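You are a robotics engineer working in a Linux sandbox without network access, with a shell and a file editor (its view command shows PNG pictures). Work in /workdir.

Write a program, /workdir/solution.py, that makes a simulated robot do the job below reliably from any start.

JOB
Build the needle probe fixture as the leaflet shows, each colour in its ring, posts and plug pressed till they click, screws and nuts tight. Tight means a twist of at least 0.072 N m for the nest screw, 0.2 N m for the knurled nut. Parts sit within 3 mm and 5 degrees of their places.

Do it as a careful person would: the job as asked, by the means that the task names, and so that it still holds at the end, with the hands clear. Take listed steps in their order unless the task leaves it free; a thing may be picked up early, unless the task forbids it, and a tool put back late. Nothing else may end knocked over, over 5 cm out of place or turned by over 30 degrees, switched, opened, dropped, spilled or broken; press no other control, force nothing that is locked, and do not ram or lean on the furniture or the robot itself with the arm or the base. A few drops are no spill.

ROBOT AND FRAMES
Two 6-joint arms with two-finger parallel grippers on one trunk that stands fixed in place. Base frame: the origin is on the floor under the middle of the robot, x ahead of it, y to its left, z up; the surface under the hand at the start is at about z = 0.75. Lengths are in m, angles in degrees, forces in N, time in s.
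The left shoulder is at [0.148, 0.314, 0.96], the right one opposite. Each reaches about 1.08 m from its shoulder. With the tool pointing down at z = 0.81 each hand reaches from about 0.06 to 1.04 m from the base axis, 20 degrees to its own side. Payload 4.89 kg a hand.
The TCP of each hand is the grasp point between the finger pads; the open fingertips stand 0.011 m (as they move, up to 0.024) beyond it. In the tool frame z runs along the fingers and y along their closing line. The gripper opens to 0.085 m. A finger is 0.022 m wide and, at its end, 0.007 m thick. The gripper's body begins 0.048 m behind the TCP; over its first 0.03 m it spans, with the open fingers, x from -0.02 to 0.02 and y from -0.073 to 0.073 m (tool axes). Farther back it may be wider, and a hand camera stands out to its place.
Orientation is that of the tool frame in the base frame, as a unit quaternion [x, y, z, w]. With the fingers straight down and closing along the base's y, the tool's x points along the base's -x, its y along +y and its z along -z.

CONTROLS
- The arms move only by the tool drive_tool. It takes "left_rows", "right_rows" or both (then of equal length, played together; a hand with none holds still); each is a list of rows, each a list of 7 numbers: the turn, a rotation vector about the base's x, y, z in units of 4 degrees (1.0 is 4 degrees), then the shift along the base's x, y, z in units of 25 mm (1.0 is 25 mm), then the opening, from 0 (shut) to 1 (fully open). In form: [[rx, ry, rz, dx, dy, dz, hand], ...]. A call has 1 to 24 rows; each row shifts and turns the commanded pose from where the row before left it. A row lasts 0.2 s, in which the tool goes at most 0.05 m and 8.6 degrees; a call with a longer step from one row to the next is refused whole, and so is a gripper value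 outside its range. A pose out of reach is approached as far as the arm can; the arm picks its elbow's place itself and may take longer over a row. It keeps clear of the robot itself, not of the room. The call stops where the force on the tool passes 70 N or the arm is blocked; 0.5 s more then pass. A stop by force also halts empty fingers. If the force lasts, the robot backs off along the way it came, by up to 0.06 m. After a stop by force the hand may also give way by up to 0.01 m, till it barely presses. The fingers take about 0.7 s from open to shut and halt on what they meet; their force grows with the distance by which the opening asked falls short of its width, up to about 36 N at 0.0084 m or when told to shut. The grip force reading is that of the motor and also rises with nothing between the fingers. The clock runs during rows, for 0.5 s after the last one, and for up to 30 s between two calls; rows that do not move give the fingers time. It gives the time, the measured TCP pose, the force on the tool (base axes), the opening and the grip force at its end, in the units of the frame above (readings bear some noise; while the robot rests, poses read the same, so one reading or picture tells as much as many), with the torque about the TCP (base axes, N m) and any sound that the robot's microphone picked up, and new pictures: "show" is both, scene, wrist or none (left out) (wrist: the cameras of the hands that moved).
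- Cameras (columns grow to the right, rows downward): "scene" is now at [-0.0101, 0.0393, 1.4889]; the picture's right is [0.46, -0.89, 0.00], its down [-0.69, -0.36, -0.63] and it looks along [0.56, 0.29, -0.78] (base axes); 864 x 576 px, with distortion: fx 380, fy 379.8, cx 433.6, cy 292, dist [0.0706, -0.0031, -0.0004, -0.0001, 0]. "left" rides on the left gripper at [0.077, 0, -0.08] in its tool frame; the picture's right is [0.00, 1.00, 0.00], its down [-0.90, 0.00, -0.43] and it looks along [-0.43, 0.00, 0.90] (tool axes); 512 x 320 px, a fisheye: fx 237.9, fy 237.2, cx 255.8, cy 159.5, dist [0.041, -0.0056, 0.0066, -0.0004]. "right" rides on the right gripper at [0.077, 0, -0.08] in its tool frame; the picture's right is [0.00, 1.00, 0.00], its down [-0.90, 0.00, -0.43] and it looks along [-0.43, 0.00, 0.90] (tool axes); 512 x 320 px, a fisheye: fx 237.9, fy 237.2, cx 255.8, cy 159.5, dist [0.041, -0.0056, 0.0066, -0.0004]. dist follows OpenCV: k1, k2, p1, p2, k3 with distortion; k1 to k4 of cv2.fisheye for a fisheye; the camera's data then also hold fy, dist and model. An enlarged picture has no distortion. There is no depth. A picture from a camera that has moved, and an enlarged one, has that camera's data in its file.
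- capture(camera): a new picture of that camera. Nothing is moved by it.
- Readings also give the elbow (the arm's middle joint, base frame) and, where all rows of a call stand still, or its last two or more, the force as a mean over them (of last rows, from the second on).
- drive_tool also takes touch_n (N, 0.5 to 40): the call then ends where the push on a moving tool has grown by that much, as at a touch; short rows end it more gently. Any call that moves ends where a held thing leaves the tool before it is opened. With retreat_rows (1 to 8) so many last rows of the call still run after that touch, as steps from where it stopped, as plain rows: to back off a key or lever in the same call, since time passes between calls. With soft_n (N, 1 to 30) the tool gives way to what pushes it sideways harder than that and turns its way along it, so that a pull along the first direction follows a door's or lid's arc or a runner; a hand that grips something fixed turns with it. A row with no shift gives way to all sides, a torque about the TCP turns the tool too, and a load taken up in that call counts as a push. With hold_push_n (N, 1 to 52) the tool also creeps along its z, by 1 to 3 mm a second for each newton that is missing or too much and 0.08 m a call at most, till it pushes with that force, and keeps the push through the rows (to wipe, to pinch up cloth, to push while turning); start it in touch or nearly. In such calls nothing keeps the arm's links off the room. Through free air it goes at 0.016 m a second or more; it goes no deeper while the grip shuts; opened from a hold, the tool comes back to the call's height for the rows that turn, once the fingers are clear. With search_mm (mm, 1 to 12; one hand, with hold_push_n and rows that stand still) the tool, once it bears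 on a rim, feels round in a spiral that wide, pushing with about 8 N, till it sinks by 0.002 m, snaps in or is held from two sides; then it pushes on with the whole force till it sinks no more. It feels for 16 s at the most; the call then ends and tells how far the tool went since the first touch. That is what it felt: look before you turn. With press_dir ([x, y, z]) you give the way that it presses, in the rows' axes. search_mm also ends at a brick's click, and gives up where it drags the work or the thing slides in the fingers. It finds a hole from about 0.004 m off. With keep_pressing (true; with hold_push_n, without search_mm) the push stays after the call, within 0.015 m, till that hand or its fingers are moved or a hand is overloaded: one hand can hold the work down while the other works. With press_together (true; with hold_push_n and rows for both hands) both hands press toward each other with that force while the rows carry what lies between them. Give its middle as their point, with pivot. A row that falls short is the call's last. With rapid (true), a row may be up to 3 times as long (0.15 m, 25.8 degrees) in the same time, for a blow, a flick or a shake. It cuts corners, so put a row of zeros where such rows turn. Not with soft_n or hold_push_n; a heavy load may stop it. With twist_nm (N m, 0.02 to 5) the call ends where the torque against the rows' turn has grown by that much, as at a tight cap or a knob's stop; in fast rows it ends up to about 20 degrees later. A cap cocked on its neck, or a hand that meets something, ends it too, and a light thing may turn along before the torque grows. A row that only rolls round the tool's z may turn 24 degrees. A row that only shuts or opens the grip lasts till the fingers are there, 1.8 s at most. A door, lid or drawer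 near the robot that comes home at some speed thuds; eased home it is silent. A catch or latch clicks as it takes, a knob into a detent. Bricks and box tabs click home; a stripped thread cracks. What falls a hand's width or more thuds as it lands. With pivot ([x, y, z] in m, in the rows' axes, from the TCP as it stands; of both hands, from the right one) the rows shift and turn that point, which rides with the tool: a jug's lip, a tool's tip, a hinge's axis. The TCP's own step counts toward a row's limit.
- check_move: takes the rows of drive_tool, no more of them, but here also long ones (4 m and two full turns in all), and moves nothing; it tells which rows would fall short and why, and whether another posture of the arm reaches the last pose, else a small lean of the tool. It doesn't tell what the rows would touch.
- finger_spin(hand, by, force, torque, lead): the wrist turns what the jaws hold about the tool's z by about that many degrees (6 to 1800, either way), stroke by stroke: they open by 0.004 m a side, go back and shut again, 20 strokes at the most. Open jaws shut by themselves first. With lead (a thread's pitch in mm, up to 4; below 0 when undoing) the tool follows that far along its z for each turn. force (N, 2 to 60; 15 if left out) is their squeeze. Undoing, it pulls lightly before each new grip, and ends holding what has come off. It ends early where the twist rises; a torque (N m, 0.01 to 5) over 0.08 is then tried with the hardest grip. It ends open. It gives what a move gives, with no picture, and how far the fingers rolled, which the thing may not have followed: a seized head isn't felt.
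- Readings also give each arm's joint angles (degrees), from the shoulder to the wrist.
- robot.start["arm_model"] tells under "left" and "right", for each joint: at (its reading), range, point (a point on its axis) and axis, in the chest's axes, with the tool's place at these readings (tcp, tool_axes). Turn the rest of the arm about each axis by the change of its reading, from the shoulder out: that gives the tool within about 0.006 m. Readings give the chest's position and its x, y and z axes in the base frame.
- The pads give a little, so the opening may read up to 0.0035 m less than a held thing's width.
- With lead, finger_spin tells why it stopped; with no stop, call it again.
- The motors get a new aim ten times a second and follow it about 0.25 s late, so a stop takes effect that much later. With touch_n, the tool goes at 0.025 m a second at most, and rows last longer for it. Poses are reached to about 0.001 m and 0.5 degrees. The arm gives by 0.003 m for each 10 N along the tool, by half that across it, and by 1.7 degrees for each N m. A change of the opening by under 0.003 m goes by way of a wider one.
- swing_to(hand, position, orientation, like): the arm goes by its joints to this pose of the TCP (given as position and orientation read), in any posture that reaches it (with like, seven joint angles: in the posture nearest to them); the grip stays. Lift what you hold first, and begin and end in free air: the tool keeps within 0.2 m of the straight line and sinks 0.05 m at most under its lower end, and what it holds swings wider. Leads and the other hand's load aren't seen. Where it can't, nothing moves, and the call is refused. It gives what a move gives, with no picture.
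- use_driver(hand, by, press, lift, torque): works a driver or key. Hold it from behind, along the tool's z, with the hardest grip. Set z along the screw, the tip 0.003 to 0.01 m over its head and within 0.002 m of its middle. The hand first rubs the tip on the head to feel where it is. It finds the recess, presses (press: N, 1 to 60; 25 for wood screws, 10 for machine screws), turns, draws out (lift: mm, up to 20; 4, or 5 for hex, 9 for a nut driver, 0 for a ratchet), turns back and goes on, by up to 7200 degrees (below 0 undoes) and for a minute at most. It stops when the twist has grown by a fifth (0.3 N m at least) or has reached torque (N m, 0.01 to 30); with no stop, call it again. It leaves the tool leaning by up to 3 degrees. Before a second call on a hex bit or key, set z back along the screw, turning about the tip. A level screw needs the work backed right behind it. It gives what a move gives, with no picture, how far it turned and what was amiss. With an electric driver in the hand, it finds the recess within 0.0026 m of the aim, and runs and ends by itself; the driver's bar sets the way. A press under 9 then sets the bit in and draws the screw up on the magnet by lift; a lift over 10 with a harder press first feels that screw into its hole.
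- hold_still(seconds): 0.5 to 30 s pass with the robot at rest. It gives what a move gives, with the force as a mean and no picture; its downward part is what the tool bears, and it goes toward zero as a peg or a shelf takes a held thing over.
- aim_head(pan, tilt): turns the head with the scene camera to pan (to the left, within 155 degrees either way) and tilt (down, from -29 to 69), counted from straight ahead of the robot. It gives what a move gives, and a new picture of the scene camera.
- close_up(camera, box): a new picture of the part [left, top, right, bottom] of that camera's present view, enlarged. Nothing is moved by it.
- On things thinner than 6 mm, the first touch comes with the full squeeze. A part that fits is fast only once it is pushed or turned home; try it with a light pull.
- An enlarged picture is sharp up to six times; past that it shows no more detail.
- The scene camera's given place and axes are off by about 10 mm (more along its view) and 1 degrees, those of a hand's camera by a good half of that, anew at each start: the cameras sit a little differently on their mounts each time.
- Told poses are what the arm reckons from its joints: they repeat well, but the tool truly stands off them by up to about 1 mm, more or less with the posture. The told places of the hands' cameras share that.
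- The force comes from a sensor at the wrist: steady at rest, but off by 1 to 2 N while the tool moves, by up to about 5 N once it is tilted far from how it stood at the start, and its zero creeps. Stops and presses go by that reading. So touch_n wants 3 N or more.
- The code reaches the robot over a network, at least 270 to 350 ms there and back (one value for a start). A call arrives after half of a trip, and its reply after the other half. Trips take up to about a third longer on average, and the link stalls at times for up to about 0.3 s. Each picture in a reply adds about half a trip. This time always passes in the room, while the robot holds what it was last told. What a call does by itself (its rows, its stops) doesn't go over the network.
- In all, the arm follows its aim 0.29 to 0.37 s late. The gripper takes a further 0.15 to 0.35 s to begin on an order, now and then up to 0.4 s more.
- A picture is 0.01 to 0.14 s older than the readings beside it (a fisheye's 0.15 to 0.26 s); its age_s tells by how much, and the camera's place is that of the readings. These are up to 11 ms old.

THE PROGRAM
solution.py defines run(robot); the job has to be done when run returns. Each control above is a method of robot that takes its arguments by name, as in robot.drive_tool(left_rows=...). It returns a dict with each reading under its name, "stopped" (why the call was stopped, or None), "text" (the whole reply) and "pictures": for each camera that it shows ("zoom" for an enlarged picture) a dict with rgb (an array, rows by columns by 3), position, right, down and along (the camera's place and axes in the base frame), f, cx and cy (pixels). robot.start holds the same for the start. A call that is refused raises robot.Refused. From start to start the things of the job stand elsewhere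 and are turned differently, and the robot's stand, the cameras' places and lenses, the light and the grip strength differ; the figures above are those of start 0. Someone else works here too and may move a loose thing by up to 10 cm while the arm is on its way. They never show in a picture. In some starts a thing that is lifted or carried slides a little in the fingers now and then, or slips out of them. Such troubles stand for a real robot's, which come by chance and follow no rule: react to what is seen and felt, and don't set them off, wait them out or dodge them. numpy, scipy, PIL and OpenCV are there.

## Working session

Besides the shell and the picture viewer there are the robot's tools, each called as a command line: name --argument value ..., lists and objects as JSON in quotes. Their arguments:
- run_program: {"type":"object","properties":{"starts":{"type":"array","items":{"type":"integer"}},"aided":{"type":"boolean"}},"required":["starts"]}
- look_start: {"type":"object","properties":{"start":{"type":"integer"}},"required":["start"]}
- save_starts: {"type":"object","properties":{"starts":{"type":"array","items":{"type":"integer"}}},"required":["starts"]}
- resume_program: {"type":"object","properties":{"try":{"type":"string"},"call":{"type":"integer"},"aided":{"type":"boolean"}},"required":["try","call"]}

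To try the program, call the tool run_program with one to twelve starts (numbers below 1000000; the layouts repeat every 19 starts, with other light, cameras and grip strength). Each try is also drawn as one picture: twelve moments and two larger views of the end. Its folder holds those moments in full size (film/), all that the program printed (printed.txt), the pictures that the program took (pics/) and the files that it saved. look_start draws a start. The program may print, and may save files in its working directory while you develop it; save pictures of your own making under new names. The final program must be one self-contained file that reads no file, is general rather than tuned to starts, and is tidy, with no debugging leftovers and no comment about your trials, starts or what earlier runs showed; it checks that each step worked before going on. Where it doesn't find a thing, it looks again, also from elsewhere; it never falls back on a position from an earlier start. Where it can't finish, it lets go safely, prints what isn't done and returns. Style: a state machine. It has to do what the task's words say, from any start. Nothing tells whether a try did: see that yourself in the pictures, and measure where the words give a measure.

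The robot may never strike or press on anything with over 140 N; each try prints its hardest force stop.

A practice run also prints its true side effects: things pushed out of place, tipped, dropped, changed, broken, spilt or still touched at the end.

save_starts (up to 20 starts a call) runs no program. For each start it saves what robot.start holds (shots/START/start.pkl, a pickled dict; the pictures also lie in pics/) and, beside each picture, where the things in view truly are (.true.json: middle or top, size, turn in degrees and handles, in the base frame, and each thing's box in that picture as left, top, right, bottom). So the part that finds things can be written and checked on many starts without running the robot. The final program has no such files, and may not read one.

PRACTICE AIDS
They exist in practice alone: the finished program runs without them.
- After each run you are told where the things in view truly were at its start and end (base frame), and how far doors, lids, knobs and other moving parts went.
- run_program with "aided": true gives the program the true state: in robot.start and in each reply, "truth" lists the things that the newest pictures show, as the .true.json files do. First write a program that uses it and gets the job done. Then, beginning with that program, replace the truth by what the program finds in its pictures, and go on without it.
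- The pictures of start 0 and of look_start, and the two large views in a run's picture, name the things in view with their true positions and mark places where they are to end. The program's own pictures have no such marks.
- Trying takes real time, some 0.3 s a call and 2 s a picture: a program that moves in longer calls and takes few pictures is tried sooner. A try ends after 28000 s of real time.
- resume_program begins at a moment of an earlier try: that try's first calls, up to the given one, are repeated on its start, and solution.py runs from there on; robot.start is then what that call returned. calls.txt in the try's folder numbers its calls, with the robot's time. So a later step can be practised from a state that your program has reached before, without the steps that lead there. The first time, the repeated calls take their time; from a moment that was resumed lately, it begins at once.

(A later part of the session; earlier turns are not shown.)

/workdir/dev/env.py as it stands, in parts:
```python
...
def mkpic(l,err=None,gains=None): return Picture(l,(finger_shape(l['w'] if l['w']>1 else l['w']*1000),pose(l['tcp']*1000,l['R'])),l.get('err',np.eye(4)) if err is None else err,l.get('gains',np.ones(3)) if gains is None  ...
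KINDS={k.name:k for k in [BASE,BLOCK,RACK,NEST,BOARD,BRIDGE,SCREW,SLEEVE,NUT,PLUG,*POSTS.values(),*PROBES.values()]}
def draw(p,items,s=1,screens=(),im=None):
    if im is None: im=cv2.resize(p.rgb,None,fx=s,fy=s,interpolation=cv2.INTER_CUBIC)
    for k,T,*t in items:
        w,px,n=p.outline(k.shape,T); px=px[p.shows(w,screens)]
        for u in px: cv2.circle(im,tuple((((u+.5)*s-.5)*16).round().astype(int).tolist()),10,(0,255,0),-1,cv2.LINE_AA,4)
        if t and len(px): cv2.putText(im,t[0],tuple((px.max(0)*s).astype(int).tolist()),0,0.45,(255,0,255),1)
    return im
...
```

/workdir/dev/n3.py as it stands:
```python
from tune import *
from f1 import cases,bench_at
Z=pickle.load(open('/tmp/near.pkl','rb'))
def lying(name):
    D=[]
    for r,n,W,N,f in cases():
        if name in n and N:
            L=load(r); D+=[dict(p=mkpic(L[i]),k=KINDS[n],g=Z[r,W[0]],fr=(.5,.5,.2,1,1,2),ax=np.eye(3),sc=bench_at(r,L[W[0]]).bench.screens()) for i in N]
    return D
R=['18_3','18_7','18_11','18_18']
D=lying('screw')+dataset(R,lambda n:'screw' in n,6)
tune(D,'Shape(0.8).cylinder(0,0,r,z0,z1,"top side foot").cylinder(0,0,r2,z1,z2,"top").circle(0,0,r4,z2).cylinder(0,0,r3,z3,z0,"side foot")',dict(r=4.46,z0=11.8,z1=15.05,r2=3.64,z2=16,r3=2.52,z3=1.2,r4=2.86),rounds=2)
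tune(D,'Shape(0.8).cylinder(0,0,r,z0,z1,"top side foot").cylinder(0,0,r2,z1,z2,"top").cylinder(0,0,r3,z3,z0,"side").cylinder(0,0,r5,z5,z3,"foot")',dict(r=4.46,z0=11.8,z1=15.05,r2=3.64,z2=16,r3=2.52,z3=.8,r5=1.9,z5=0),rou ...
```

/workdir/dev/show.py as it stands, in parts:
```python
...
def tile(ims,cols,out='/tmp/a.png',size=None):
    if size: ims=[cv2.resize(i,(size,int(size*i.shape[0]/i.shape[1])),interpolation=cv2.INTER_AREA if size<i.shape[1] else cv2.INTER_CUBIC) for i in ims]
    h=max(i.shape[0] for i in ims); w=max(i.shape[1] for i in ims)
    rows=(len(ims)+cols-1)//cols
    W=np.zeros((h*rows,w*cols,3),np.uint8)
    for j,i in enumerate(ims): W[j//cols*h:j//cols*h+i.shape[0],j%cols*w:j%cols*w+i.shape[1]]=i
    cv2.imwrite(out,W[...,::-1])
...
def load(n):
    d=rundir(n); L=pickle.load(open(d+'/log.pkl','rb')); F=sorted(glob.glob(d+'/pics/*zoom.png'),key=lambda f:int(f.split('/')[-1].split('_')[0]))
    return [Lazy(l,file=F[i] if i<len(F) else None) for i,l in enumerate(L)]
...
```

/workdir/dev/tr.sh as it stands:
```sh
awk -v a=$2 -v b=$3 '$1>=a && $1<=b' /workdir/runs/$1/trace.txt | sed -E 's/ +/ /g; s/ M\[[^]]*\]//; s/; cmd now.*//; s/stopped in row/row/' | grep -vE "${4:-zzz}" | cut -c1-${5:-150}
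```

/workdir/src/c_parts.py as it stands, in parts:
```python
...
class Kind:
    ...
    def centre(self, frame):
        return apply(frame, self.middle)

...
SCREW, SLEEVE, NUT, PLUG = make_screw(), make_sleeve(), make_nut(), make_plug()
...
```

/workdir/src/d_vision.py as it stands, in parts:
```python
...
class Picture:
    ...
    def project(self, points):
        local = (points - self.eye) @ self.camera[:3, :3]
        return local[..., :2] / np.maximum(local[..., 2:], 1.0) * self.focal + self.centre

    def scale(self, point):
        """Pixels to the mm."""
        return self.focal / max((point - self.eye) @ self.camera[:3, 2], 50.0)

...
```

View /tmp/a.png

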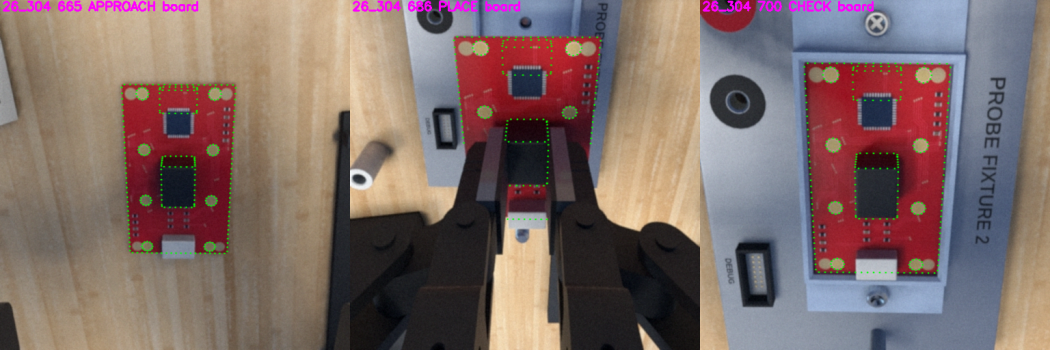

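```bash
cd /workdir/dev; sh tr.sh 026_start304 1595 1648 'zzz' 150; sh tr.sh 026_start305 1552 1600 ' \. ' 150; grep "cand screw" ../runs/026_start307/trace.txt | head -5 | cut -c1-200; python3 - <<'E'
from env import *
ims=[]
for r,ts in (('26_304',(1607,1622)),('26_305',(1552,1583))):
    L=load(r)
    for t in ts:
        l=min((l for l in L if 'post' in l.get('kind','')),key=lambda l:abs(l['t']-t)); ims.append(draw(mkpic(l),[(KINDS[l['kind']],l['pose'])]))
for t in (544,564):
    l=min((l for l in load('26_307') if l.get('kind')=='screw'),key=lambda l:abs(l['t']-t)); ims.append(draw(mkpic(l),[(SCREW,l['pose'])]))
tile(ims,6,size=260)
E
```

```text
1599 . [726.9 30.1 787.9] y0 l0 w28.1 g0.0 F[1.0, 0.2, 0.8] 
1600 . [726.9 30.1 788. ] y0 l0 w14.5 g40.6 F[0.9, 0.4, 1.0] 
1603 . [726.6 30.2 880.9] y0 l0 w14.5 g40.7 F[0.7, -0.1, 0.7] 
1603 PLACE 19 red post
1607 . [625.3 412.1 879.4] y-31 l0 w14.5 g41.0 F[-0.3, 0.1, 0.6] 
1607 pic 93 PLACE red post
1607 held 0.49 [ 0.2 -0.2 0. -0. ] 0.50 [ 0. -0.2 0.3 0.1] 0.59 [-7.3 0.1 4.5 -6.3]
1607 in hand red post 0.59 [-7.3 0.1 4.5 -0.4 -6.3 0. ]
1607 pic 94 PLACE red post
1607 base 0.70 [0.5 0. 0. 0. 0. 0.3]
1610 . [625.3 411.9 885.8] y-31 l0 w14.5 g40.3 F[1.0, 0.1, 0.0] 
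1611 . [623.4 414.1 885.7] y-30 l6 w14.5 g40.9 F[-0.2, -0.4, 0.7] 
1617 . [623.6 413.2 801.1] y-30 l6 w14.5 g40.4 F[1.2, 0.1, 2.2] row 18 : TOUCH
1617 seat red post 3.41
1620 . [624.4 413.2 801. ] y-30 l6 w14.5 g40.8 F[0.6, 0.4, 3.2] row 10 : TOUCH
1620 press False 3.31
1622 . [623.1 413.4 883.8] y-30 l6 w14.5 g40.6 F[0.6, -0.2, 0.4] 
1622 pic 95 PLACE red post
1622 held 0.48 [ 0.5 0.2 0.1 -0. ] 0.51 [-0. 0.1 0.8 0.2] 0.60 [-6.8 0.2 4.3 -6.3]
1622 in hand red post 0.60 [-6.8 0.2 4.3 -0.2 -6.3 0. ]
1622 pic 96 PLACE red post
1622 base 0.70 [-0.2 0.1 0. 0. 0. -0.1]
1625 . [623.5 412.5 885.8] y-30 l6 w14.5 g40.0 F[0.9, -0.1, 0.2] 
1631 . [623.8 412.7 801.1] y-30 l6 w14.5 g40.6 F[0.6, -0.6, 2.3] row 18 : TOUCH
1631 seat red post 3.63
1639 . [626.9 410.8 792.9] y-30 l6 w14.0 g40.9 F[0.0, 0.4, 1.9] the left tool went since the first touch: [0.0031, -0.002, -0.0079] heard: snap row 3 
1639 felt -4.57
1641 . [626.9 410.8 793. ] y-30 l6 w14.0 g40.7 F[0.3, 0.2, 0.7] row 3 : TOUCH
1641 seat red post -4.47
1643 . [626.9 410.8 792.9] y-30 l6 w14.0 g40.8 F[-4.3, -0.4, 18.1] 
1643 press True -4.57
1645 . [626.8 410.8 792.9] y-30 l6 w19.6 g0.0 F[0.8, 1.1, 0.8] 
1647 . [626.6 410.5 867.8] y-30 l6 w19.6 g0.1 F[1.0, 0.6, 0.4] 
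1647 CHECK 19 red post
1552 pic 89 PLACE black post
1552 held 0.46 [ 0.2 -0.2 0. 0.1] 0.44 [ 0.1 -0.5 0.2 0.2] 0.63 [-6.6 -1.1 6.1 -3.8]
1552 in hand black post 0.63 [-6.6 -1.1 6.1 0.1 -3.8 0. ]
1552 pic 90 PLACE black post
1552 base 0.83 [ 0. -0.3 0. 0. 0. -0.1]
1562 seat black post 1.45
1566 press False 1.45
1568 pic 91 PLACE black post
1568 held 0.46 [ 0.6 -0.3 0. 0.2] 0.52 [-0. -0.9 0.8 0.1] 0.60 [-6.3 -1.3 6.2 -3.8]
1568 in hand black post 0.60 [-6.3 -1.3 6.2 0.1 -3.8 -0. ]
1568 pic 92 PLACE black post
1568 base 0.86 [-0.2 0. 0. 0. 0. 0. ]
1578 seat black post 1.43
1581 press False 1.13
1583 pic 93 PLACE black post
1583 held 0.40 [ 0.2 -0.5 0. 0.3] 0.40 [ 0.1 -0.4 0.2 0.3] 0.40 [ 0.5 -0.4 -0.4 0.2]
1583 in hand black post 0.40 [ 0.2 -0.5 0. -0. 0.3 0. ]
1583 pic 94 PLACE black post
1583 base 0.84 [ 0.2 0. 0. 0. 0. -0. ]
1593 seat black post 0.22
1596 press True 0.22
1599 CHECK 18 black post
72   cand screw [(0.57, 697, -42, 761, 0), (0.51, 971, 238, 761, 0), (0.49, 697, -42, 761, 0), (0.43, 463, 215, 761, 0), (0.43, 966, 246, 761, 0), (0.48, 1002, 439, 761, 0), (0.47, 1009, 509, 761, 0),
548   cand screw []
548   cand screw []
548   cand screw []
550   cand screw [(0.43, 978, 238, 754, 88), (0.36, 959, 192, 761, 0), (0.31, 967, 191, 755, 73), (0.29, 968, 192, 755, 74), (0.28, 967, 193, 755, 73), (0.21, 985, 191, 755, 174), (0.28, 965, 191, 755
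```

View /tmp/a.png

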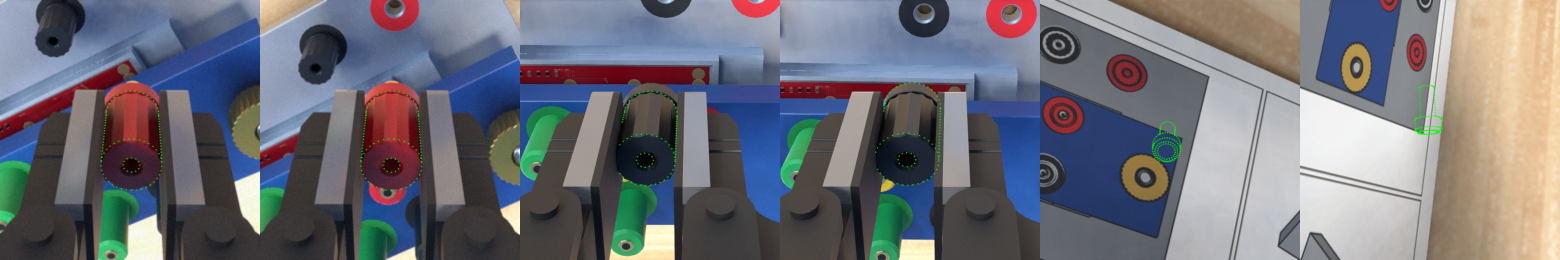

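```bash
cd /workdir/dev; cat tune.py; tail -12 n3.py; python3 - <<'E'
from env import *
ims=[]
for r in ('26_304','26_306'):
    for l in load(r):
        if l.get('kind')=='red post' and l['tag'][0] in 'AP' and len(ims)<5:
            p=mkpic(l); k=KINDS['red post']; c=p.project(k.centre(l['guess'])); h=int(19*p.scale(k.centre(l['guess']))); ims.append(cv2.resize(cv2.getRectSubPix(p.rgb,(2*h,2*h),tuple(c.tolist())),(300,300),interpolation=cv2.INTER_CUBIC))
tile([ims[0],ims[1],ims[3],ims[4]],4)
E
```

```text
from env import *
import copy
DEV.quiet=True
def screens_of(l,kind,frame):
    return [(KINDS[n].shape,T) for n,T,_ in l['things'] if not (n==kind.name and (np.linalg.norm(T[:3,3]-frame[:3,3])<12))]
def dataset(runs,test,most=14):
    out={'APP':[],'PLA':[],'CHE':[]}
    for r in runs:
        L=load(r)
        for i,l in enumerate(L):
            t=l['tag'][:3]
            if t in out and l['file'] and test(l.get('kind','')) and tilt_of(l['guess'])<1.5 and l['q']>.3:
                if t=='PLA' and L[i-1]['tag'][:3]!='APP': continue
                out[t].append((r,i,l))
    D=[]
    for t,v in out.items():
        for r,i,l in [v[j] for j in sorted(set(np.linspace(0,len(v)-1,most).astype(int)))] if v else []:
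            k=KINDS[l['kind']]
            D.append(dict(id=f'{r}:{i}',t=t,p=mkpic(l),k=k,g=l['guess'],fr={'APP':STANDING,'PLA':STEADY,'CHE':(.4,.4,3 if k in (NUT,SCREW) else .3,.5,.5,.5)}[t],ax=l['R'] if t=='PLA' else np.eye(3),sc=[] if t=='PLA' else screens_of(l,k,l['guess'])))
            if t=='CHE' and k in (NUT,SCREW): D[-1]['g']=shifted(l['guess'],UP*(l['pose'][2,3]-l['guess'][2,3]))
    return D
def withshape(k,s):
    k=copy.copy(k); s.spots,s.colours=k.shape.spots,k.shape.colours; k.shape=s; return k
def tune(D,expr,P,fixed=(),rounds=3):
    mk=lambda P: eval(expr,globals(),P)
    for it in range(rounds):
        for d in D: d['T']=fit([d['p']],withshape(d['k'],mk(P)),d['g'],d['fr'],1.2,d['sc'],d['ax'])
        def score(P,doubt=.25):
            s=mk(P); return np.mean([np.sum(x:=d['p'].match(withshape(d['k'],s),d['T'],doubt)[3])/max(len(x),1) for d in D])
        best=score(P)
        if it==0: print('start',round(best,3))
        for n in P:
            if n in fixed: continue
            for st in ((.4,.15),(.15,.06),(.06,))[it]:
                for sg in (1,-1):
                    while (s:=score({**P,n:P[n]+sg*st}))>best+2e-4: best=s; P[n]+=sg*st
        print(round(best,3),{n:round(v,2) for n,v in P.items()})
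if __name__=='__main__':
    R=['18_3','18_7','18_11','18_18']; w=sys.argv[1]
    if w=='probe': tune(dataset(R,lambda n:'probe' in n),'Shape(1.2).cylinder(0,0,r,z0,z1,"top side foot").cylinder(0,0,r2,z1,z2,"top").cylinder(0,0,r3,z2,z3,"top").circle(0,0,r4,z3).cylinder(0,0,rb,zb,z0,"side foot").cylinder(0,0,rn,1,zb,"side")',dict(r=6,z0=32,z1=52,r2=5,z2=53,r3=2.5,z3=54,r4=1.6,rb=3,zb=12,rn=.8))
    if w=='sleeve': tune(dataset(R,lambda n:'sleeve' in n),'Shape(1.5).cylinder(0,0,r,z0,z1,"top side foot").circle(0,0,r2,z1)',dict(r=9,z0=0,z1=30,r2=4.5))
    if w=='nut': tune(dataset(R,lambda n:'nut' in n),'Shape(1.5).cylinder(0,0,r,z0,z1,"top side foot").circle(0,0,r2,z1).cylinder(0,0,r3,0,z0,"side foot")',dict(r=12.3,z0=4,z1=14,r2=4.4,r3=8))
    if w=='post': tune(dataset(R,lambda n:'post' in n),'Shape(1.2).cylinder(0,0,r,z0,z1,"top side foot").circle(0,0,r2,z1).cylinder(0,0,r3,0,z0,"side")',dict(r=7.15,z0=8,z1=30,r2=2,r3=2.9))
    if w=='screw': tune(dataset(R+['12_0','12_1'],lambda n:'screw' in n),'Shape(0.8).cylinder(0,0,r,z0,z1,"top side foot").cylinder(0,0,r2,z1,z2,"top").circle(0,0,r4,z2).cylinder(0,0,r3,z3,z0,"side foot")',dict(r=4.46,z0=12,z1=15.1,r2=3.55,z2=16,r3=2.48,z3=.4,r4=2.8))
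    if w=='plug': tune(dataset(R,lambda n:'plug' in n),'Shape(1.5).box(0,0,a,b,z0,z1,"side foot").box(0,0,a2,b2,z1,z2,"top").box(0,0,a3,b3,0,z0,"side foot")',dict(a=31.7,b=13.9,z0=6,z1=22.8,a2=31,b2=13.2,z2=23.5,a3=24,b3=8))
from f1 import cases,bench_at
Z=pickle.load(open('/tmp/near.pkl','rb'))
def lying(name):
    D=[]
    for r,n,W,N,f in cases():
        if name in n and N:
            L=load(r); D+=[dict(p=mkpic(L[i]),k=KINDS[n],g=Z[r,W[0]],fr=(.5,.5,.2,1,1,2),ax=np.eye(3),sc=bench_at(r,L[W[0]]).bench.screens()) for i in N]
    return D
R=['18_3','18_7','18_11','18_18']
D=lying('screw')+dataset(R,lambda n:'screw' in n,6)
tune(D,'Shape(0.8).cylinder(0,0,r,z0,z1,"top side foot").cylinder(0,0,r2,z1,z2,"top").circle(0,0,r4,z2).cylinder(0,0,r3,z3,z0,"side foot")',dict(r=4.46,z0=11.8,z1=15.05,r2=3.64,z2=16,r3=2.52,z3=1.2,r4=2.86),rounds=2)
tune(D,'Shape(0.8).cylinder(0,0,r,z0,z1,"top side foot").cylinder(0,0,r2,z1,z2,"top").cylinder(0,0,r3,z3,z0,"side").cylinder(0,0,r5,z5,z3,"foot")',dict(r=4.46,z0=11.8,z1=15.05,r2=3.64,z2=16,r3=2.52,z3=.8,r5=1.9,z5=0),rounds=2)
```

View /tmp/a.png

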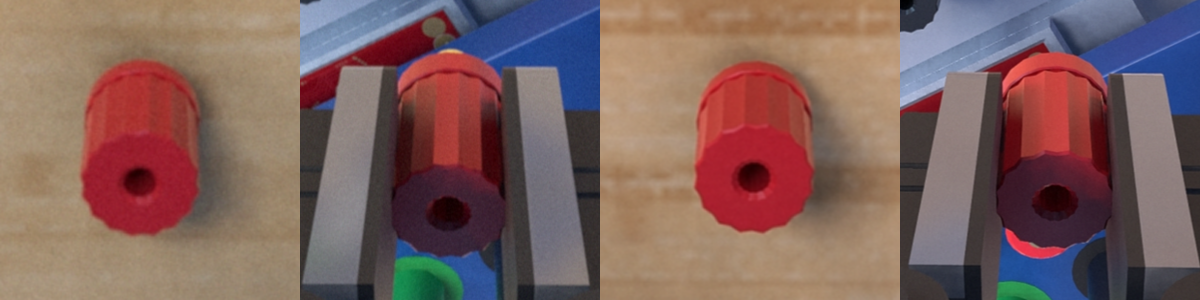

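```bash
cd /workdir; ls; ls dev; wc -l src/*.py; cat src/a_geom.py src/b_shape.py
```

```text
dev
pics
runs
shots
solution.py
src
start0
_res.py
bases.py
build.py
c1.py
cap.py
col1.py
collect.py
d1.py
d2.py
d3.py
devlib.py
drop.py
e1.py
ed.py
env.py
f1.py
f2.py
f3.py
g1.py
h1.py
ih2.py
ih3.py
inhand.py
lib0.py
lib1.py
m1.py
meas0.py
meas1.py
meas2.py
mont.py
n1.py
n2.py
n3.py
p1.py
p2.py
p3.py
p4.py
p5.py
p6.py
rebuild.py
rect0.py
resume.py
s1.py
s2.py
see.py
show.py
skip.py
spoil.py
story.sh
strokes.py
t1.py
t2.py
t3.py
tr.sh
truth.py
tune.py
v1.py
v2.py
x0.py
x1.py
  101 src/a_geom.py
  145 src/b_shape.py
  273 src/c_parts.py
  376 src/d_vision.py
  188 src/e_arm.py
  333 src/f_bench.py
  523 src/g_machine.py
 1939 total
"""Builds the needle probe fixture of the leaflet with the left arm.

Lengths are in mm and angles in degrees; a pose is a 4 x 4 matrix in the base
frame. A part's own frame has its origin under its middle, z up and x along it.
"""
from collections import defaultdict, namedtuple
from enum import Enum, auto
from functools import lru_cache
from itertools import compress, product

import cv2
import numpy as np
from scipy.optimize import least_squares
from scipy.spatial.transform import Rotation

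TABLE = 750.0
UP = np.array([0.0, 0.0, 1.0])
FINGERS_DOWN = np.diag([-1.0, 1.0, -1.0])


# ---------------------------------------------------------------- geometry

def unit(v):
    v = np.asarray(v, float)
    return v / np.maximum(np.linalg.norm(v, axis=-1, keepdims=True), 1e-9)


def turn(rotvec):
    return Rotation.from_rotvec(np.array(rotvec, float), degrees=True).as_matrix()


def rotvec_of(matrix):
    return Rotation.from_matrix(matrix).as_rotvec(degrees=True)


def pose(place=(0, 0, 0), axes=None, yaw=0.0):
    result = np.eye(4)
    result[:3, :3] = turn(UP * yaw) if axes is None else axes
    result[:3, 3] = place
    return result


def inverse(frame):
    return pose(-frame[:3, :3].T @ frame[:3, 3], frame[:3, :3].T)


def apply(frame, points):
    return np.asarray(points, float) @ frame[:3, :3].T + frame[:3, 3]


def shifted(frame, by):
    return pose(frame[:3, 3] + by, frame[:3, :3])


def turned(frame, rotvec, about):
    """The frame after a turn (base axes) about a point."""
    matrix = turn(rotvec)
    return pose(about - matrix @ about, matrix) @ frame


def swing(a, b):
    """The shortest turn from direction a to direction b."""
    axis = np.cross(a, b)
    angle = np.degrees(np.arctan2(np.linalg.norm(axis), np.dot(a, b)))
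    return unit(axis) * angle


def angle_between(a, b):
    return float(np.degrees(np.arctan2(np.linalg.norm(np.cross(a, b)), np.dot(a, b))))


def yaw_of(frame):
    return float(np.degrees(np.arctan2(frame[1, 0], frame[0, 0])))


def tilt_of(frame):
    return angle_between(frame[:3, 2], UP)


def is_lying(frame):
    return 30 < tilt_of(frame) < 150


def wrap(angle):
    return (angle + 180.0) % 360.0 - 180.0


def level_gap(a, b):
    return float(np.hypot(a[0] - b[0], a[1] - b[1]))


def compass(count):
    """Level directions, evenly spread."""
    a = np.arange(count) * 2 * np.pi / count
    return np.c_[np.cos(a), np.sin(a), 0 * a]


def corners_of(low, high):
    return np.array(list(product(*zip(low, high))), float)


# ---------------------------------------------------------------- shapes

class Shape:
    """A thing made of boxes and upright cylinders, with the edges and colours that it shows."""

    def __init__(self, step):
        self.step = step
        self.boxes, self.cylinders, self.walls = [], [], []
        self.points, self.tangents = np.zeros((0, 3)), np.zeros((0, 3))
        self.spots, self.colours = np.zeros((0, 3)), []

    def _add(self, points, tangents):
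        self.points = np.vstack([self.points, points])
        self.tangents = np.vstack([self.tangents, np.broadcast_to(tangents, points.shape)])
        return self

    def line(self, a, b):
        a, b = np.array(a, float), np.array(b, float)
        count = max(1, round(np.linalg.norm(b - a) / self.step))
        return self._add(a + np.outer((np.arange(count) + 0.5) / count, b - a), unit(b - a))

    def rectangle(self, x, y, length, width, z):
        corners = [(x + i * length / 2, y + j * width / 2, z)
                   for i, j in ((1, 1), (-1, 1), (-1, -1), (1, -1))]
        for k in range(4):
            self.line(corners[k - 1], corners[k])
        return self

    def circle(self, x, y, radius, z):
        out = compass(max(12, round(2 * np.pi * radius / self.step)))
        return self._add((x, y, z) + radius * out, np.cross(UP, out))

    def box(self, x, y, length, width, low, high, edges="top"):
        self.boxes.append((np.array([x - length / 2, y - width / 2, low]),
                           np.array([x + length / 2, y + width / 2, high])))
        if "top" in edges:
            self.rectangle(x, y, length, width, high)
        if "foot" in edges:
            self.rectangle(x, y, length, width, low)
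        if "side" in edges:
            for i in (-length / 2, length / 2):
                for j in (-width / 2, width / 2):
                    self.line((x + i, y + j, low), (x + i, y + j, high))
        return self

    def cylinder(self, x, y, radius, low, high, edges="top side"):
        self.cylinders.append((x, y, radius, low, high))
        if "top" in edges:
            self.circle(x, y, radius, high)
        if "foot" in edges:
            self.circle(x, y, radius, low)
        if "side" in edges:
            count = max(1, round((high - low) / self.step))
            self.walls += [(x, y, low + (high - low) * (k + 0.5) / count, radius, side)
                           for k in range(count) for side in (-1, 1)]
        return self

    def underside(self, holes=()):
        """Adds the edges that the first box, with holes of (x, y, radius), shows only from below."""
        self.rectangle(0, 0, *(2 * self.boxes[0][1][:2] - 0.7), 0)
        for hole in holes:
            self.circle(*hole, 0)
        return self

    def paint(self, colour, spots):
        self.spots = np.vstack([self.spots, spots])
        self.colours += [colour] * len(spots)
        return self

    def paint_ring(self, colour, x, y, radius, z, count=6):
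        return self.paint(colour, (x, y, z) + radius * compass(count))

    def carry(self, other, offset):
        """Adds the solids of another shape."""
        dx, dy, dz = offset
        self.boxes += [(low + offset, high + offset) for low, high in other.boxes]
        self.cylinders += [(x + dx, y + dy, radius, low + dz, high + dz) for x, y, radius, low, high in other.cylinders]
        return self

    def bounds(self):
        corners = [corner for box in self.boxes for corner in box]
        for x, y, radius, low, high in self.cylinders:
            corners += [(x - radius, y - radius, low), (x + radius, y + radius, high)]
        return np.min(corners, axis=0), np.max(corners, axis=0)

    def surface(self):
        """Points spread over all of the solids' faces."""
        def spread(low, high):
            return np.linspace(low, high, int((high - low) / 4) + 2)

        points = []
        for low, high in self.boxes:
            grid = np.stack(np.meshgrid(*map(spread, low, high)), -1).reshape(-1, 3)
            points.append(grid[((grid == low) | (grid == high)).any(1)])
        for x, y, radius, low, high in self.cylinders:
            points += [(x, y, z) + radius * compass(16) for z in spread(low, high)]
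            points += [(x, y, z) + radius / 2 * compass(6) for z in (low, high)]
        return np.vstack(points)

    def distance(self, points):
        """How far each point is from the solids; below zero inside them."""
        rows = np.ascontiguousarray(points.T)
        beyond = [np.maximum(low[:, None] - rows, rows - high[:, None]) for low, high in self.boxes]
        for x, y, radius, low, high in self.cylinders:
            beyond.append(np.array([np.sqrt((rows[0] - x) ** 2 + (rows[1] - y) ** 2) - radius,
                                    np.maximum(low - rows[2], rows[2] - high)]))
        return np.min([np.linalg.norm(np.maximum(gaps, 0), axis=0) + np.minimum(gaps.max(0), 0)
                       for gaps in beyond], axis=0)

    def hides(self, points, eye, grow=-0.1):
        """Which points lie behind the solids as seen from the eye (all in the shape's frame)."""
        ray = unit(eye - points)
        ray = np.where(np.abs(ray) < 1e-9, 1e-9, ray)
        hidden = np.zeros(len(points), bool)
        for low, high in self.boxes:
            a, b = (low - grow - points) / ray, (high + grow - points) / ray
            enter, leave = np.minimum(a, b).max(1), np.maximum(a, b).min(1)
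            hidden |= leave > np.maximum(enter, 0)
        for x, y, radius, low, high in self.cylinders:
            off = points[:, :2] - (x, y)
            square = (ray[:, :2] ** 2).sum(1)
            middle = -(off * ray[:, :2]).sum(1) / square
            room = middle ** 2 - ((off ** 2).sum(1) - (radius + grow) ** 2) / square
            half = np.sqrt(np.maximum(room, 0))
            a, b = (low - grow - points[:, 2]) / ray[:, 2], (high + grow - points[:, 2]) / ray[:, 2]
            enter = np.maximum(middle - half, np.minimum(a, b))
            leave = np.minimum(middle + half, np.maximum(a, b))
            hidden |= leave > np.maximum(enter, 0)
        return hidden

    def outline(self, eye):
        """Points and tangents of the edges and silhouettes that the eye sees."""
        points, tangents = self.points, self.tangents
        if self.walls:
            walls = np.array(self.walls)
            toward = eye[:2] - walls[:, :2]
            spread = np.arccos(np.minimum(walls[:, 3] / np.linalg.norm(toward, axis=1), 1))
            a = np.arctan2(toward[:, 1], toward[:, 0]) + walls[:, 4] * spread
            rim = (walls[:, :3] + walls[:, 3:4] * np.c_[np.cos(a), np.sin(a), 0 * a])[spread > 1.2]
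            points = np.vstack([points, rim])
            tangents = np.vstack([tangents, np.tile(UP, (len(rim), 1))])
        seen = ~self.hides(points, eye)
        return points[seen], tangents[seen]
```

```bash
cd /workdir; cat src/c_parts.py
```

```text
# ---------------------------------------------------------------- the gripper

PAD_HALF = 11.0
UPENDED = (126, 135, -135, -144)
Grip = namedtuple("Grip", "tool width cost makeshift", defaults=[False])


def fingertip(opening):
    """How far the fingertips stand beyond the TCP."""
    return np.sqrt(57.15 ** 2 - (opening / 2 - 5.8) ** 2) - 32.85


def finger_shape(opening):
    tip, half = fingertip(opening), opening / 2
    shape = Shape(4)
    for side in (-1, 1):
        shape.box(0, side * (half + 3.75), 2 * PAD_HALF, 7.5, tip - 38, tip, "")
        shape.box(0, side * (half + 13), 17, 12, tip - 40, tip - 9, "")
        shape.box(0, side * (half + 18), 39, 34, tip - 62, tip - 37, "")
    return shape.box(0, 0, 40, 146, -75, -52, "")


def hand_shape(opening):
    """The fingers with the gripper's body and its camera."""
    shape = finger_shape(opening).box(0, 0, 40, 146, -75, -42, "")
    return shape.box(0, 0, 84, 100, -230, -68, "").box(68, 0, 56, 40, -115, -66, "")


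@lru_cache(maxsize=None)
def hand_corners(opening):
    return np.vstack([corners_of(*box) for box in hand_shape(opening).boxes])


def grip(width, height, yaw=0, x=0, pitch=0, along=0, depth=0, cost=0):
    """A grip in the part's frame.

    The part's point (x, 0, height) lies 'along' from the pads' middle line and 'depth'
    from their tips. With a pitch the hand leans to the side of its camera.
    """
    axes = turn(UP * yaw) @ turn((0, -pitch, 0)) @ FINGERS_DOWN
    place = np.array([x, 0, height]) - axes @ (along, 0, fingertip(width) - depth)
    return Grip(pose(place, axes), width, cost + abs(pitch) / 5 + abs(x) / 10)


def upright_grips(width, heights, yaws=(0,), places=(0,), pitches=(0, 12, -12, 24, -24, 36, -36)):
    """Grips from above whose lowest pad corner is at one of the heights, best at the first."""
    return [grip(width, height + PAD_HALF * abs(np.sin(np.radians(pitch))) / 2, yaw, x, pitch,
                 np.sign(pitch) * PAD_HALF / 2, cost=2 * heights.index(height))
            for height, yaw, x, pitch in product(heights, yaws, places, pitches)]


def corner_grips(width, height, sunk, yaws=(0,), pitches=(36, 45, -45, -54, 90, -90)):
    """Slanted grips that can turn a part onto or off its side; at the height, a pad's corner is 'sunk' past its axis."""
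    grips = []
    for yaw, pitch in product(yaws, pitches):
        sin, cos = np.sin(np.radians(pitch)), np.cos(np.radians(pitch))
        along = -np.sign(round(sin * cos, 3)) * (PAD_HALF - sunk * abs(cos))
        grips.append(grip(width, height, yaw, 0, pitch, along, sunk * abs(sin), cost=4))
    return grips


def turning_grips(kind):
    """Slanted grips at either end of a flat part that lies upside down."""
    half_length, half_width, thickness = kind.shape.boxes[0][1]
    return [grip(2 * half_width, thickness / 2, yaw, (10 - half_length) * side * (-1 if yaw else 1), side * pitch,
                 -side * 7.4, 2.6) for yaw, side, pitch in product((0, 180), (1, -1), (120, 127, 134))]


def makeshift_grips(kind, frame):
    """A scatter of grips with the fingertips, across a part or end to end, to lift it out of an awkward place."""
    yaw, length = yaw_of(frame[:, 2:] if is_lying(frame) else frame), kind.corners[:, 2].max()
    grips = []
    for quarter, sample in enumerate(np.random.default_rng(0).uniform(-1, 1, (20000, 6))):
        skew, pitch, side = sample[:3] ** 3 * (14 if quarter % 2 else 32, 50, 22)
        along, depth, height = 9 * sample[3], 3 - 1.5 * sample[4] ** 2, length / 2 + (length / 2 - 1) * sample[5]
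        axes = frame[:3, :3].T @ turn(UP * (yaw + 90 * quarter + skew)) @ turn((side, -pitch, 0)) @ FINGERS_DOWN
        x, y, z = ((kind.surface - UP * height) @ axes).T
        between = np.append(y[(np.abs(x + along) < PAD_HALF + 1) & (z < depth + 1)], 0)
        width = np.ptp(between)
        if 4 < width < 70:
            place = UP * height + axes @ (-along, between.min() + width / 2, depth - fingertip(width))
            cost = (abs(skew) + abs(pitch) + 2 * abs(side) + abs(height - kind.anchor[2])) / 8
            grips.append(Grip(pose(place, axes), width, cost + (along / 5) ** 2 + 2 * (3 - depth), True))
    return grips


# ---------------------------------------------------------------- the kit

class Kind:
    """A sort of part: its shape, the turn after which it looks the same, and how to hold it.

    'rests' are the turns from upright in which it can come to rest after a fall. A flat kind may
    also lie aslant on something else.
    """

    def __init__(self, name, shape, symmetry, grips=(), rests=(), grid=1.2, flat=False):
        self.name, self.shape, self.symmetry, self.grid, self.flat = name, shape, symmetry, grid, flat
        self.grips = sorted(grips, key=lambda option: option.cost)
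        self.rests = [turn(rest) for rest in rests]
        self.surface = shape.surface()
        self.corners = corners_of(*shape.bounds())
        self.anchor = shape.spots[np.array(shape.colours) == shape.colours[0]].mean(0)
        self.middle = np.r_[self.corners.mean(0)[:2], self.anchor[2]]
        self.radius = float(np.linalg.norm(self.surface - self.middle, axis=1).max())

    def centre(self, frame):
        return apply(frame, self.middle)

    def is_upturned(self, frame):
        return self.flat and tilt_of(frame) > 90

    def colours(self, frame):
        """The colour of each of the shape's spots; flat parts are plain underneath."""
        colours = self.shape.colours
        return colours[:1] * len(colours) if self.is_upturned(frame) else colours

    def attitudes(self, axes, step=None):
        """Poses in which it rests this way up on the plane z = 0, with its main colour over the origin."""
        step = step or min(15.0, np.degrees(1.5 * self.grid / self.radius))
        height = -((self.surface - self.anchor) @ axes.T)[:, 2].min()
        span = self.symmetry if abs(axes[2, 2]) > 0.9 else 360
        return [pose(UP * height, yaw=yaw) @ pose(-axes @ self.anchor, axes)
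                for yaw in (np.arange(0, span, step) if span != ROUND else [0])]

    def crosswise(self, axes):
        """The attitudes in which it is this way up and points to the left or right, as suits a slanted grip."""
        return self.attitudes(turn(UP * (90 - yaw_of(axes if self.flat else axes[:, 2:]))) @ axes, 180)

    def alike(self, frame):
        """The poses that can't be told from this one."""
        if self.symmetry == ROUND and is_lying(frame):
            frame = frame @ pose(yaw=np.degrees(np.arctan2(frame[2, 1], frame[2, 0])))
            return [frame, frame @ pose(yaw=180)]
        return [frame @ pose(yaw=yaw) for yaw in range(0, 360, self.symmetry)]


ROUND = 15
PLATE, STUD_TOP = 13.0, 71.0
STUDS, SCREW_HOLES, DOWELS = (-85, 85), (-56, 56), (-26, 26)
POST_RINGS = {"red": (-62, -52), "black": (-26, -52)}
SOCKET = (50, -52)
PROBE_RINGS = [("black", -39, 16), ("green", -13, 16), ("red", 13, 16), ("yellow", 39, 16),
               ("red", -39, -16), ("yellow", -13, -16), ("green", 13, -16), ("white", 39, -16)]
BLOCK_SLOTS = [pose((x, y, 6)) for x, y in product((-54, -18, 18, 54), (-21, 21))]
ON_FOOT, ON_SIDE, TOPPLING, ON_HEAD = (0, 0, 0), (0, 90, 0), (0, 120, 0), (0, 180, 0)


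def make_base(steps=()):
    """The base, partly hidden by the parts of these steps."""
    shape = Shape(4).box(0, -7.5, 207.8, 124.8, 0, PLATE).box(*SOCKET, 29.2, 13.2, PLATE, PLATE + 6.2, "top foot")
    for stud, hole, dowel in zip(STUDS, SCREW_HOLES, DOWELS):
        shape.cylinder(stud, 0, 4, PLATE, STUD_TOP - 1, "side").circle(hole, 0, 3.1, PLATE)
        shape.cylinder(dowel, 0, 3, PLATE, PLATE + 6, "")
    for colour, (x, y) in POST_RINGS.items():
        shape.circle(x, y, 10.4, PLATE).circle(x, y, 4.6, PLATE).paint_ring(colour, x, y, 7.5, PLATE, 4)
    shape.paint("pale", [(x, y, PLATE) for x, y in product((-95, 10, 95), (-60, 45))])
    for step in steps:
        shape.carry(step.kind.shape, step.place[:3, 3])
    return Kind("base", shape, 360, grid=4, flat=True)


def make_block():
    shape = Shape(4).box(0, 0, 140, 72, 0, 38, "top side foot")
    for slot in BLOCK_SLOTS:
        shape.circle(*slot[:2, 3], 6.25, slot[2, 3] + 53.2)
    shape.paint("black", [(x, y, 38) for x, y in product((-66, -36, 0, 36, 66), (-32, 0, 32))])
    return Kind("probe block", shape, 180, grid=4)


def make_rack():
    shape = Shape(4).box(0, 0, 139.7, 33.3, 0, 11.1, "top side foot")
    for x in (-54, -18, 18, 54):
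        shape.circle(x, 0, 3.3, 11.1)
    shape.paint("black", [(x, y, 11.1) for x, y in product((-66, -36, 0, 36, 66), (-11, 11))])
    return Kind("rack", shape, 180, grid=4)


def make_nest():
    shape = Shape(3).box(0, 0, 130, 58, 0, 7.5, "side").rectangle(0, 0, 93.8, 58, 13)
    for side in (-1, 1):
        shape.box(side * 45.9, 0, 2, 58, 7, 13, "").box(0, side * 28, 93.8, 2, 7, 13, "")
        shape.line((side * 65, -29, 8), (side * 65, 29, 8))
        for y in (-29, 29):
            shape.line((side * 47, y, 8), (side * 65, y, 8))
        shape.circle(side * SCREW_HOLES[1], 0, 2.9, 7.7).circle(side * DOWELS[1], 0, 3.2, 7.5)
    shape.paint("pale", [(x, y, 8) for x, y in product((-58, -35, 0, 35, 58), (-19, 19))])
    grips = upright_grips(58, (2, 5), places=(0, 16, -16, 32, -32), pitches=(0, 20, -20))
    shape.underside([(x, 0, 3) for x in SCREW_HOLES + DOWELS])
    return Kind("nest", shape, 180, grips, [ON_HEAD, ON_FOOT], grid=4, flat=True)


def make_board():
    shape = Shape(2.5).box(0, 0, 86, 50, 0, 1.7).box(0, 0, 19.8, 14.9, 1.7, 15.5, "top side foot")
    shape.box(-37, 0, 10, 16, 1.7, 8.6, "top side foot")
    for _, x, y in PROBE_RINGS:
        shape.circle(x, y, 2.7, 1.7)
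    shape.paint("red", [(x, y, 1.7) for x, y in product((-31, -21, 21, 31), (-15, 15))])
    shape.paint_ring("black", 0, 0, 4, 15.5, 3).paint_ring("pale", -37, 0, 2.5, 8.6, 3)
    grips = upright_grips(15, (4.5,), (0, 180)) + upright_grips(20, (4.5,), (90, 270))
    return Kind("board", shape.underside(), 360, grips, [ON_HEAD, ON_FOOT], grid=3, flat=True)


def make_bridge():
    shape = Shape(4).box(0, 0, 195.7, 55.9, 0, 12, "top side")
    shape.paint("blue", [(x, y, 12) for x, y in product((-88, -62, 62, 88), (-18, 18))])
    for x in STUDS:
        shape.circle(x, 0, 5.3, 12)
    for colour, x, y in PROBE_RINGS:
        shape.circle(x, y, 9.9, 12).circle(x, y, 4.3, 12).paint_ring(colour, x, y, 7.1, 12, 2)
    grips = upright_grips(56, (2, 4, 6), (0, 180), (0, 20, -20, 40, -40), (0, 20, -20))
    shape.underside([(x, 0, 5.3) for x in STUDS] + [(x, y, 3.6) for _, x, y in PROBE_RINGS])
    return Kind("bridge", shape, 360, grips, [ON_HEAD, ON_FOOT], grid=4, flat=True)


def make_screw():
    shape = Shape(0.8).cylinder(0, 0, 4.46, 11.8, 15.05, "top side foot").cylinder(0, 0, 3.64, 15, 16, "top")
    shape.circle(0, 0, 2.86, 16).cylinder(0, 0, 2.52, 1.2, 11.8, "side foot").cylinder(0, 0, 2, 0, 2, "")
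    shape.paint_ring("steel", 0, 0, 2, 15.5).paint("steel", [(0, 0, z) for z in (2, 4, 6, 8)])
    grips = [grip(8.8, 11.5, pitch=15, along=6.5), *(grip(8.8, 12, pitch=pitch, along=8) for pitch in (25, 35))]
    grips += corner_grips(8.8, 13.8, 2.9, pitches=(18, 23, 28, 33, 78, -102))
    return Kind("screw", shape, ROUND, grips, [(0, 78, 0), ON_HEAD, ON_FOOT], grid=0.9)


def make_sleeve():
    shape = Shape(1.5).cylinder(0, 0, 9, 0.4, 29.7, "top side foot").circle(0, 0, 4.55, 29.7).circle(0, 0, 4.55, 0.4)
    shape.paint_ring("white", 0, 0, 7, 30).paint_ring("white", 0, 0, 6, 15).paint_ring("white", 0, 0, 6, 3)
    return Kind("sleeve", shape, ROUND, upright_grips(18, (15, 21)) + corner_grips(18, 21, 7.5), [ON_SIDE, ON_FOOT])


def make_nut():
    shape = Shape(1.5).cylinder(0, 0, 12.55, 4.15, 13.8, "top side foot").circle(0, 0, 5.05, 13.8)
    shape.cylinder(0, 0, 8, 0, 4.15, "side foot").circle(0, 0, 8, 4).circle(0, 0, 5.05, 0)
    shape.paint_ring("brass", 0, 0, 9.5, 13).paint_ring("brass", 0, 0, 10.5, 6)
    grips = upright_grips(24, (3.5, 7)) + corner_grips(24, 11, 9) + corner_grips(24, 19.2, 11, pitches=(-54,))
    grips += corner_grips(24, -5, 11.5, pitches=(126,))
    grips.append(grip(24, 12, pitch=180, cost=8))
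    return Kind("nut", shape, ROUND, grips, [ON_SIDE, ON_HEAD, ON_FOOT])


def make_post(colour):
    shape = Shape(1.2).cylinder(0, 0, 7.1, 7.9, 29.9, "top side foot").circle(0, 0, 1.95, 29.9)
    shape.cylinder(0, 0, 2.9, 0, 8, "side")
    shape.paint_ring(colour, 0, 0, 5.5, 28).paint_ring(colour, 0, 0, 5.5, 10)
    grips = upright_grips(14.4, (14, 22)) + corner_grips(14.4, 22, 5.7)
    grips += corner_grips(14.4, 10.5, 5.7, pitches=UPENDED)
    return Kind(colour + " post", shape, ROUND, grips, [ON_SIDE, ON_HEAD, ON_FOOT])


def make_plug():
    shape = Shape(1.5).box(0, 0, 31.6, 13.4, 5.8, 23.1, "top side foot").box(0, 0, 23.5, 7.2, 0, 5.8, "side foot")
    shape.paint("orange", corners_of((-13, -4.5, 8), (13, 4.5, 22)))
    grips = upright_grips(32, (10,), (90,)) + upright_grips(14, (10,))
    grips += corner_grips(32, 17, 5.2, (90,)) + corner_grips(14, 17, 8) + corner_grips(32, 6, 5.2, (90,), UPENDED)
    return Kind("plug", shape, 180, grips, [(90, 0, 0), ON_SIDE, ON_HEAD, ON_FOOT])


def make_probe(colour):
    shape = Shape(1.2).cylinder(0, 0, 6.25, 31.4, 52.3, "top side foot").cylinder(0, 0, 5.3, 52, 53.5, "top")
    shape.cylinder(0, 0, 2.45, 53, 54.1, "top").circle(0, 0, 1.45, 54.1)
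    shape.cylinder(0, 0, 3, 12, 31.4, "side foot").cylinder(0, 0, 0.65, 0, 12, "side")
    shape.paint_ring(colour, 0, 0, 4.8, 50).paint_ring(colour, 0, 0, 4.8, 35)
    grips = upright_grips(12.5, (41, 46), pitches=(0, 12, 24))
    grips += corner_grips(12.5, 47, 4.7, pitches=(32, 38, 45, -45, -54, 90, -90))
    return Kind(colour + " probe", shape, ROUND, grips, [ON_SIDE, TOPPLING, (0, 148, 0), ON_HEAD], grid=1.8)


BASE, BLOCK, RACK = make_base(), make_block(), make_rack()
NEST, BOARD, BRIDGE = make_nest(), make_board(), make_bridge()
SCREW, SLEEVE, NUT, PLUG = make_screw(), make_sleeve(), make_nut(), make_plug()
POSTS = {colour: make_post(colour) for colour in POST_RINGS}
PROBES = {colour: make_probe(colour) for colour, _, _ in PROBE_RINGS}
```

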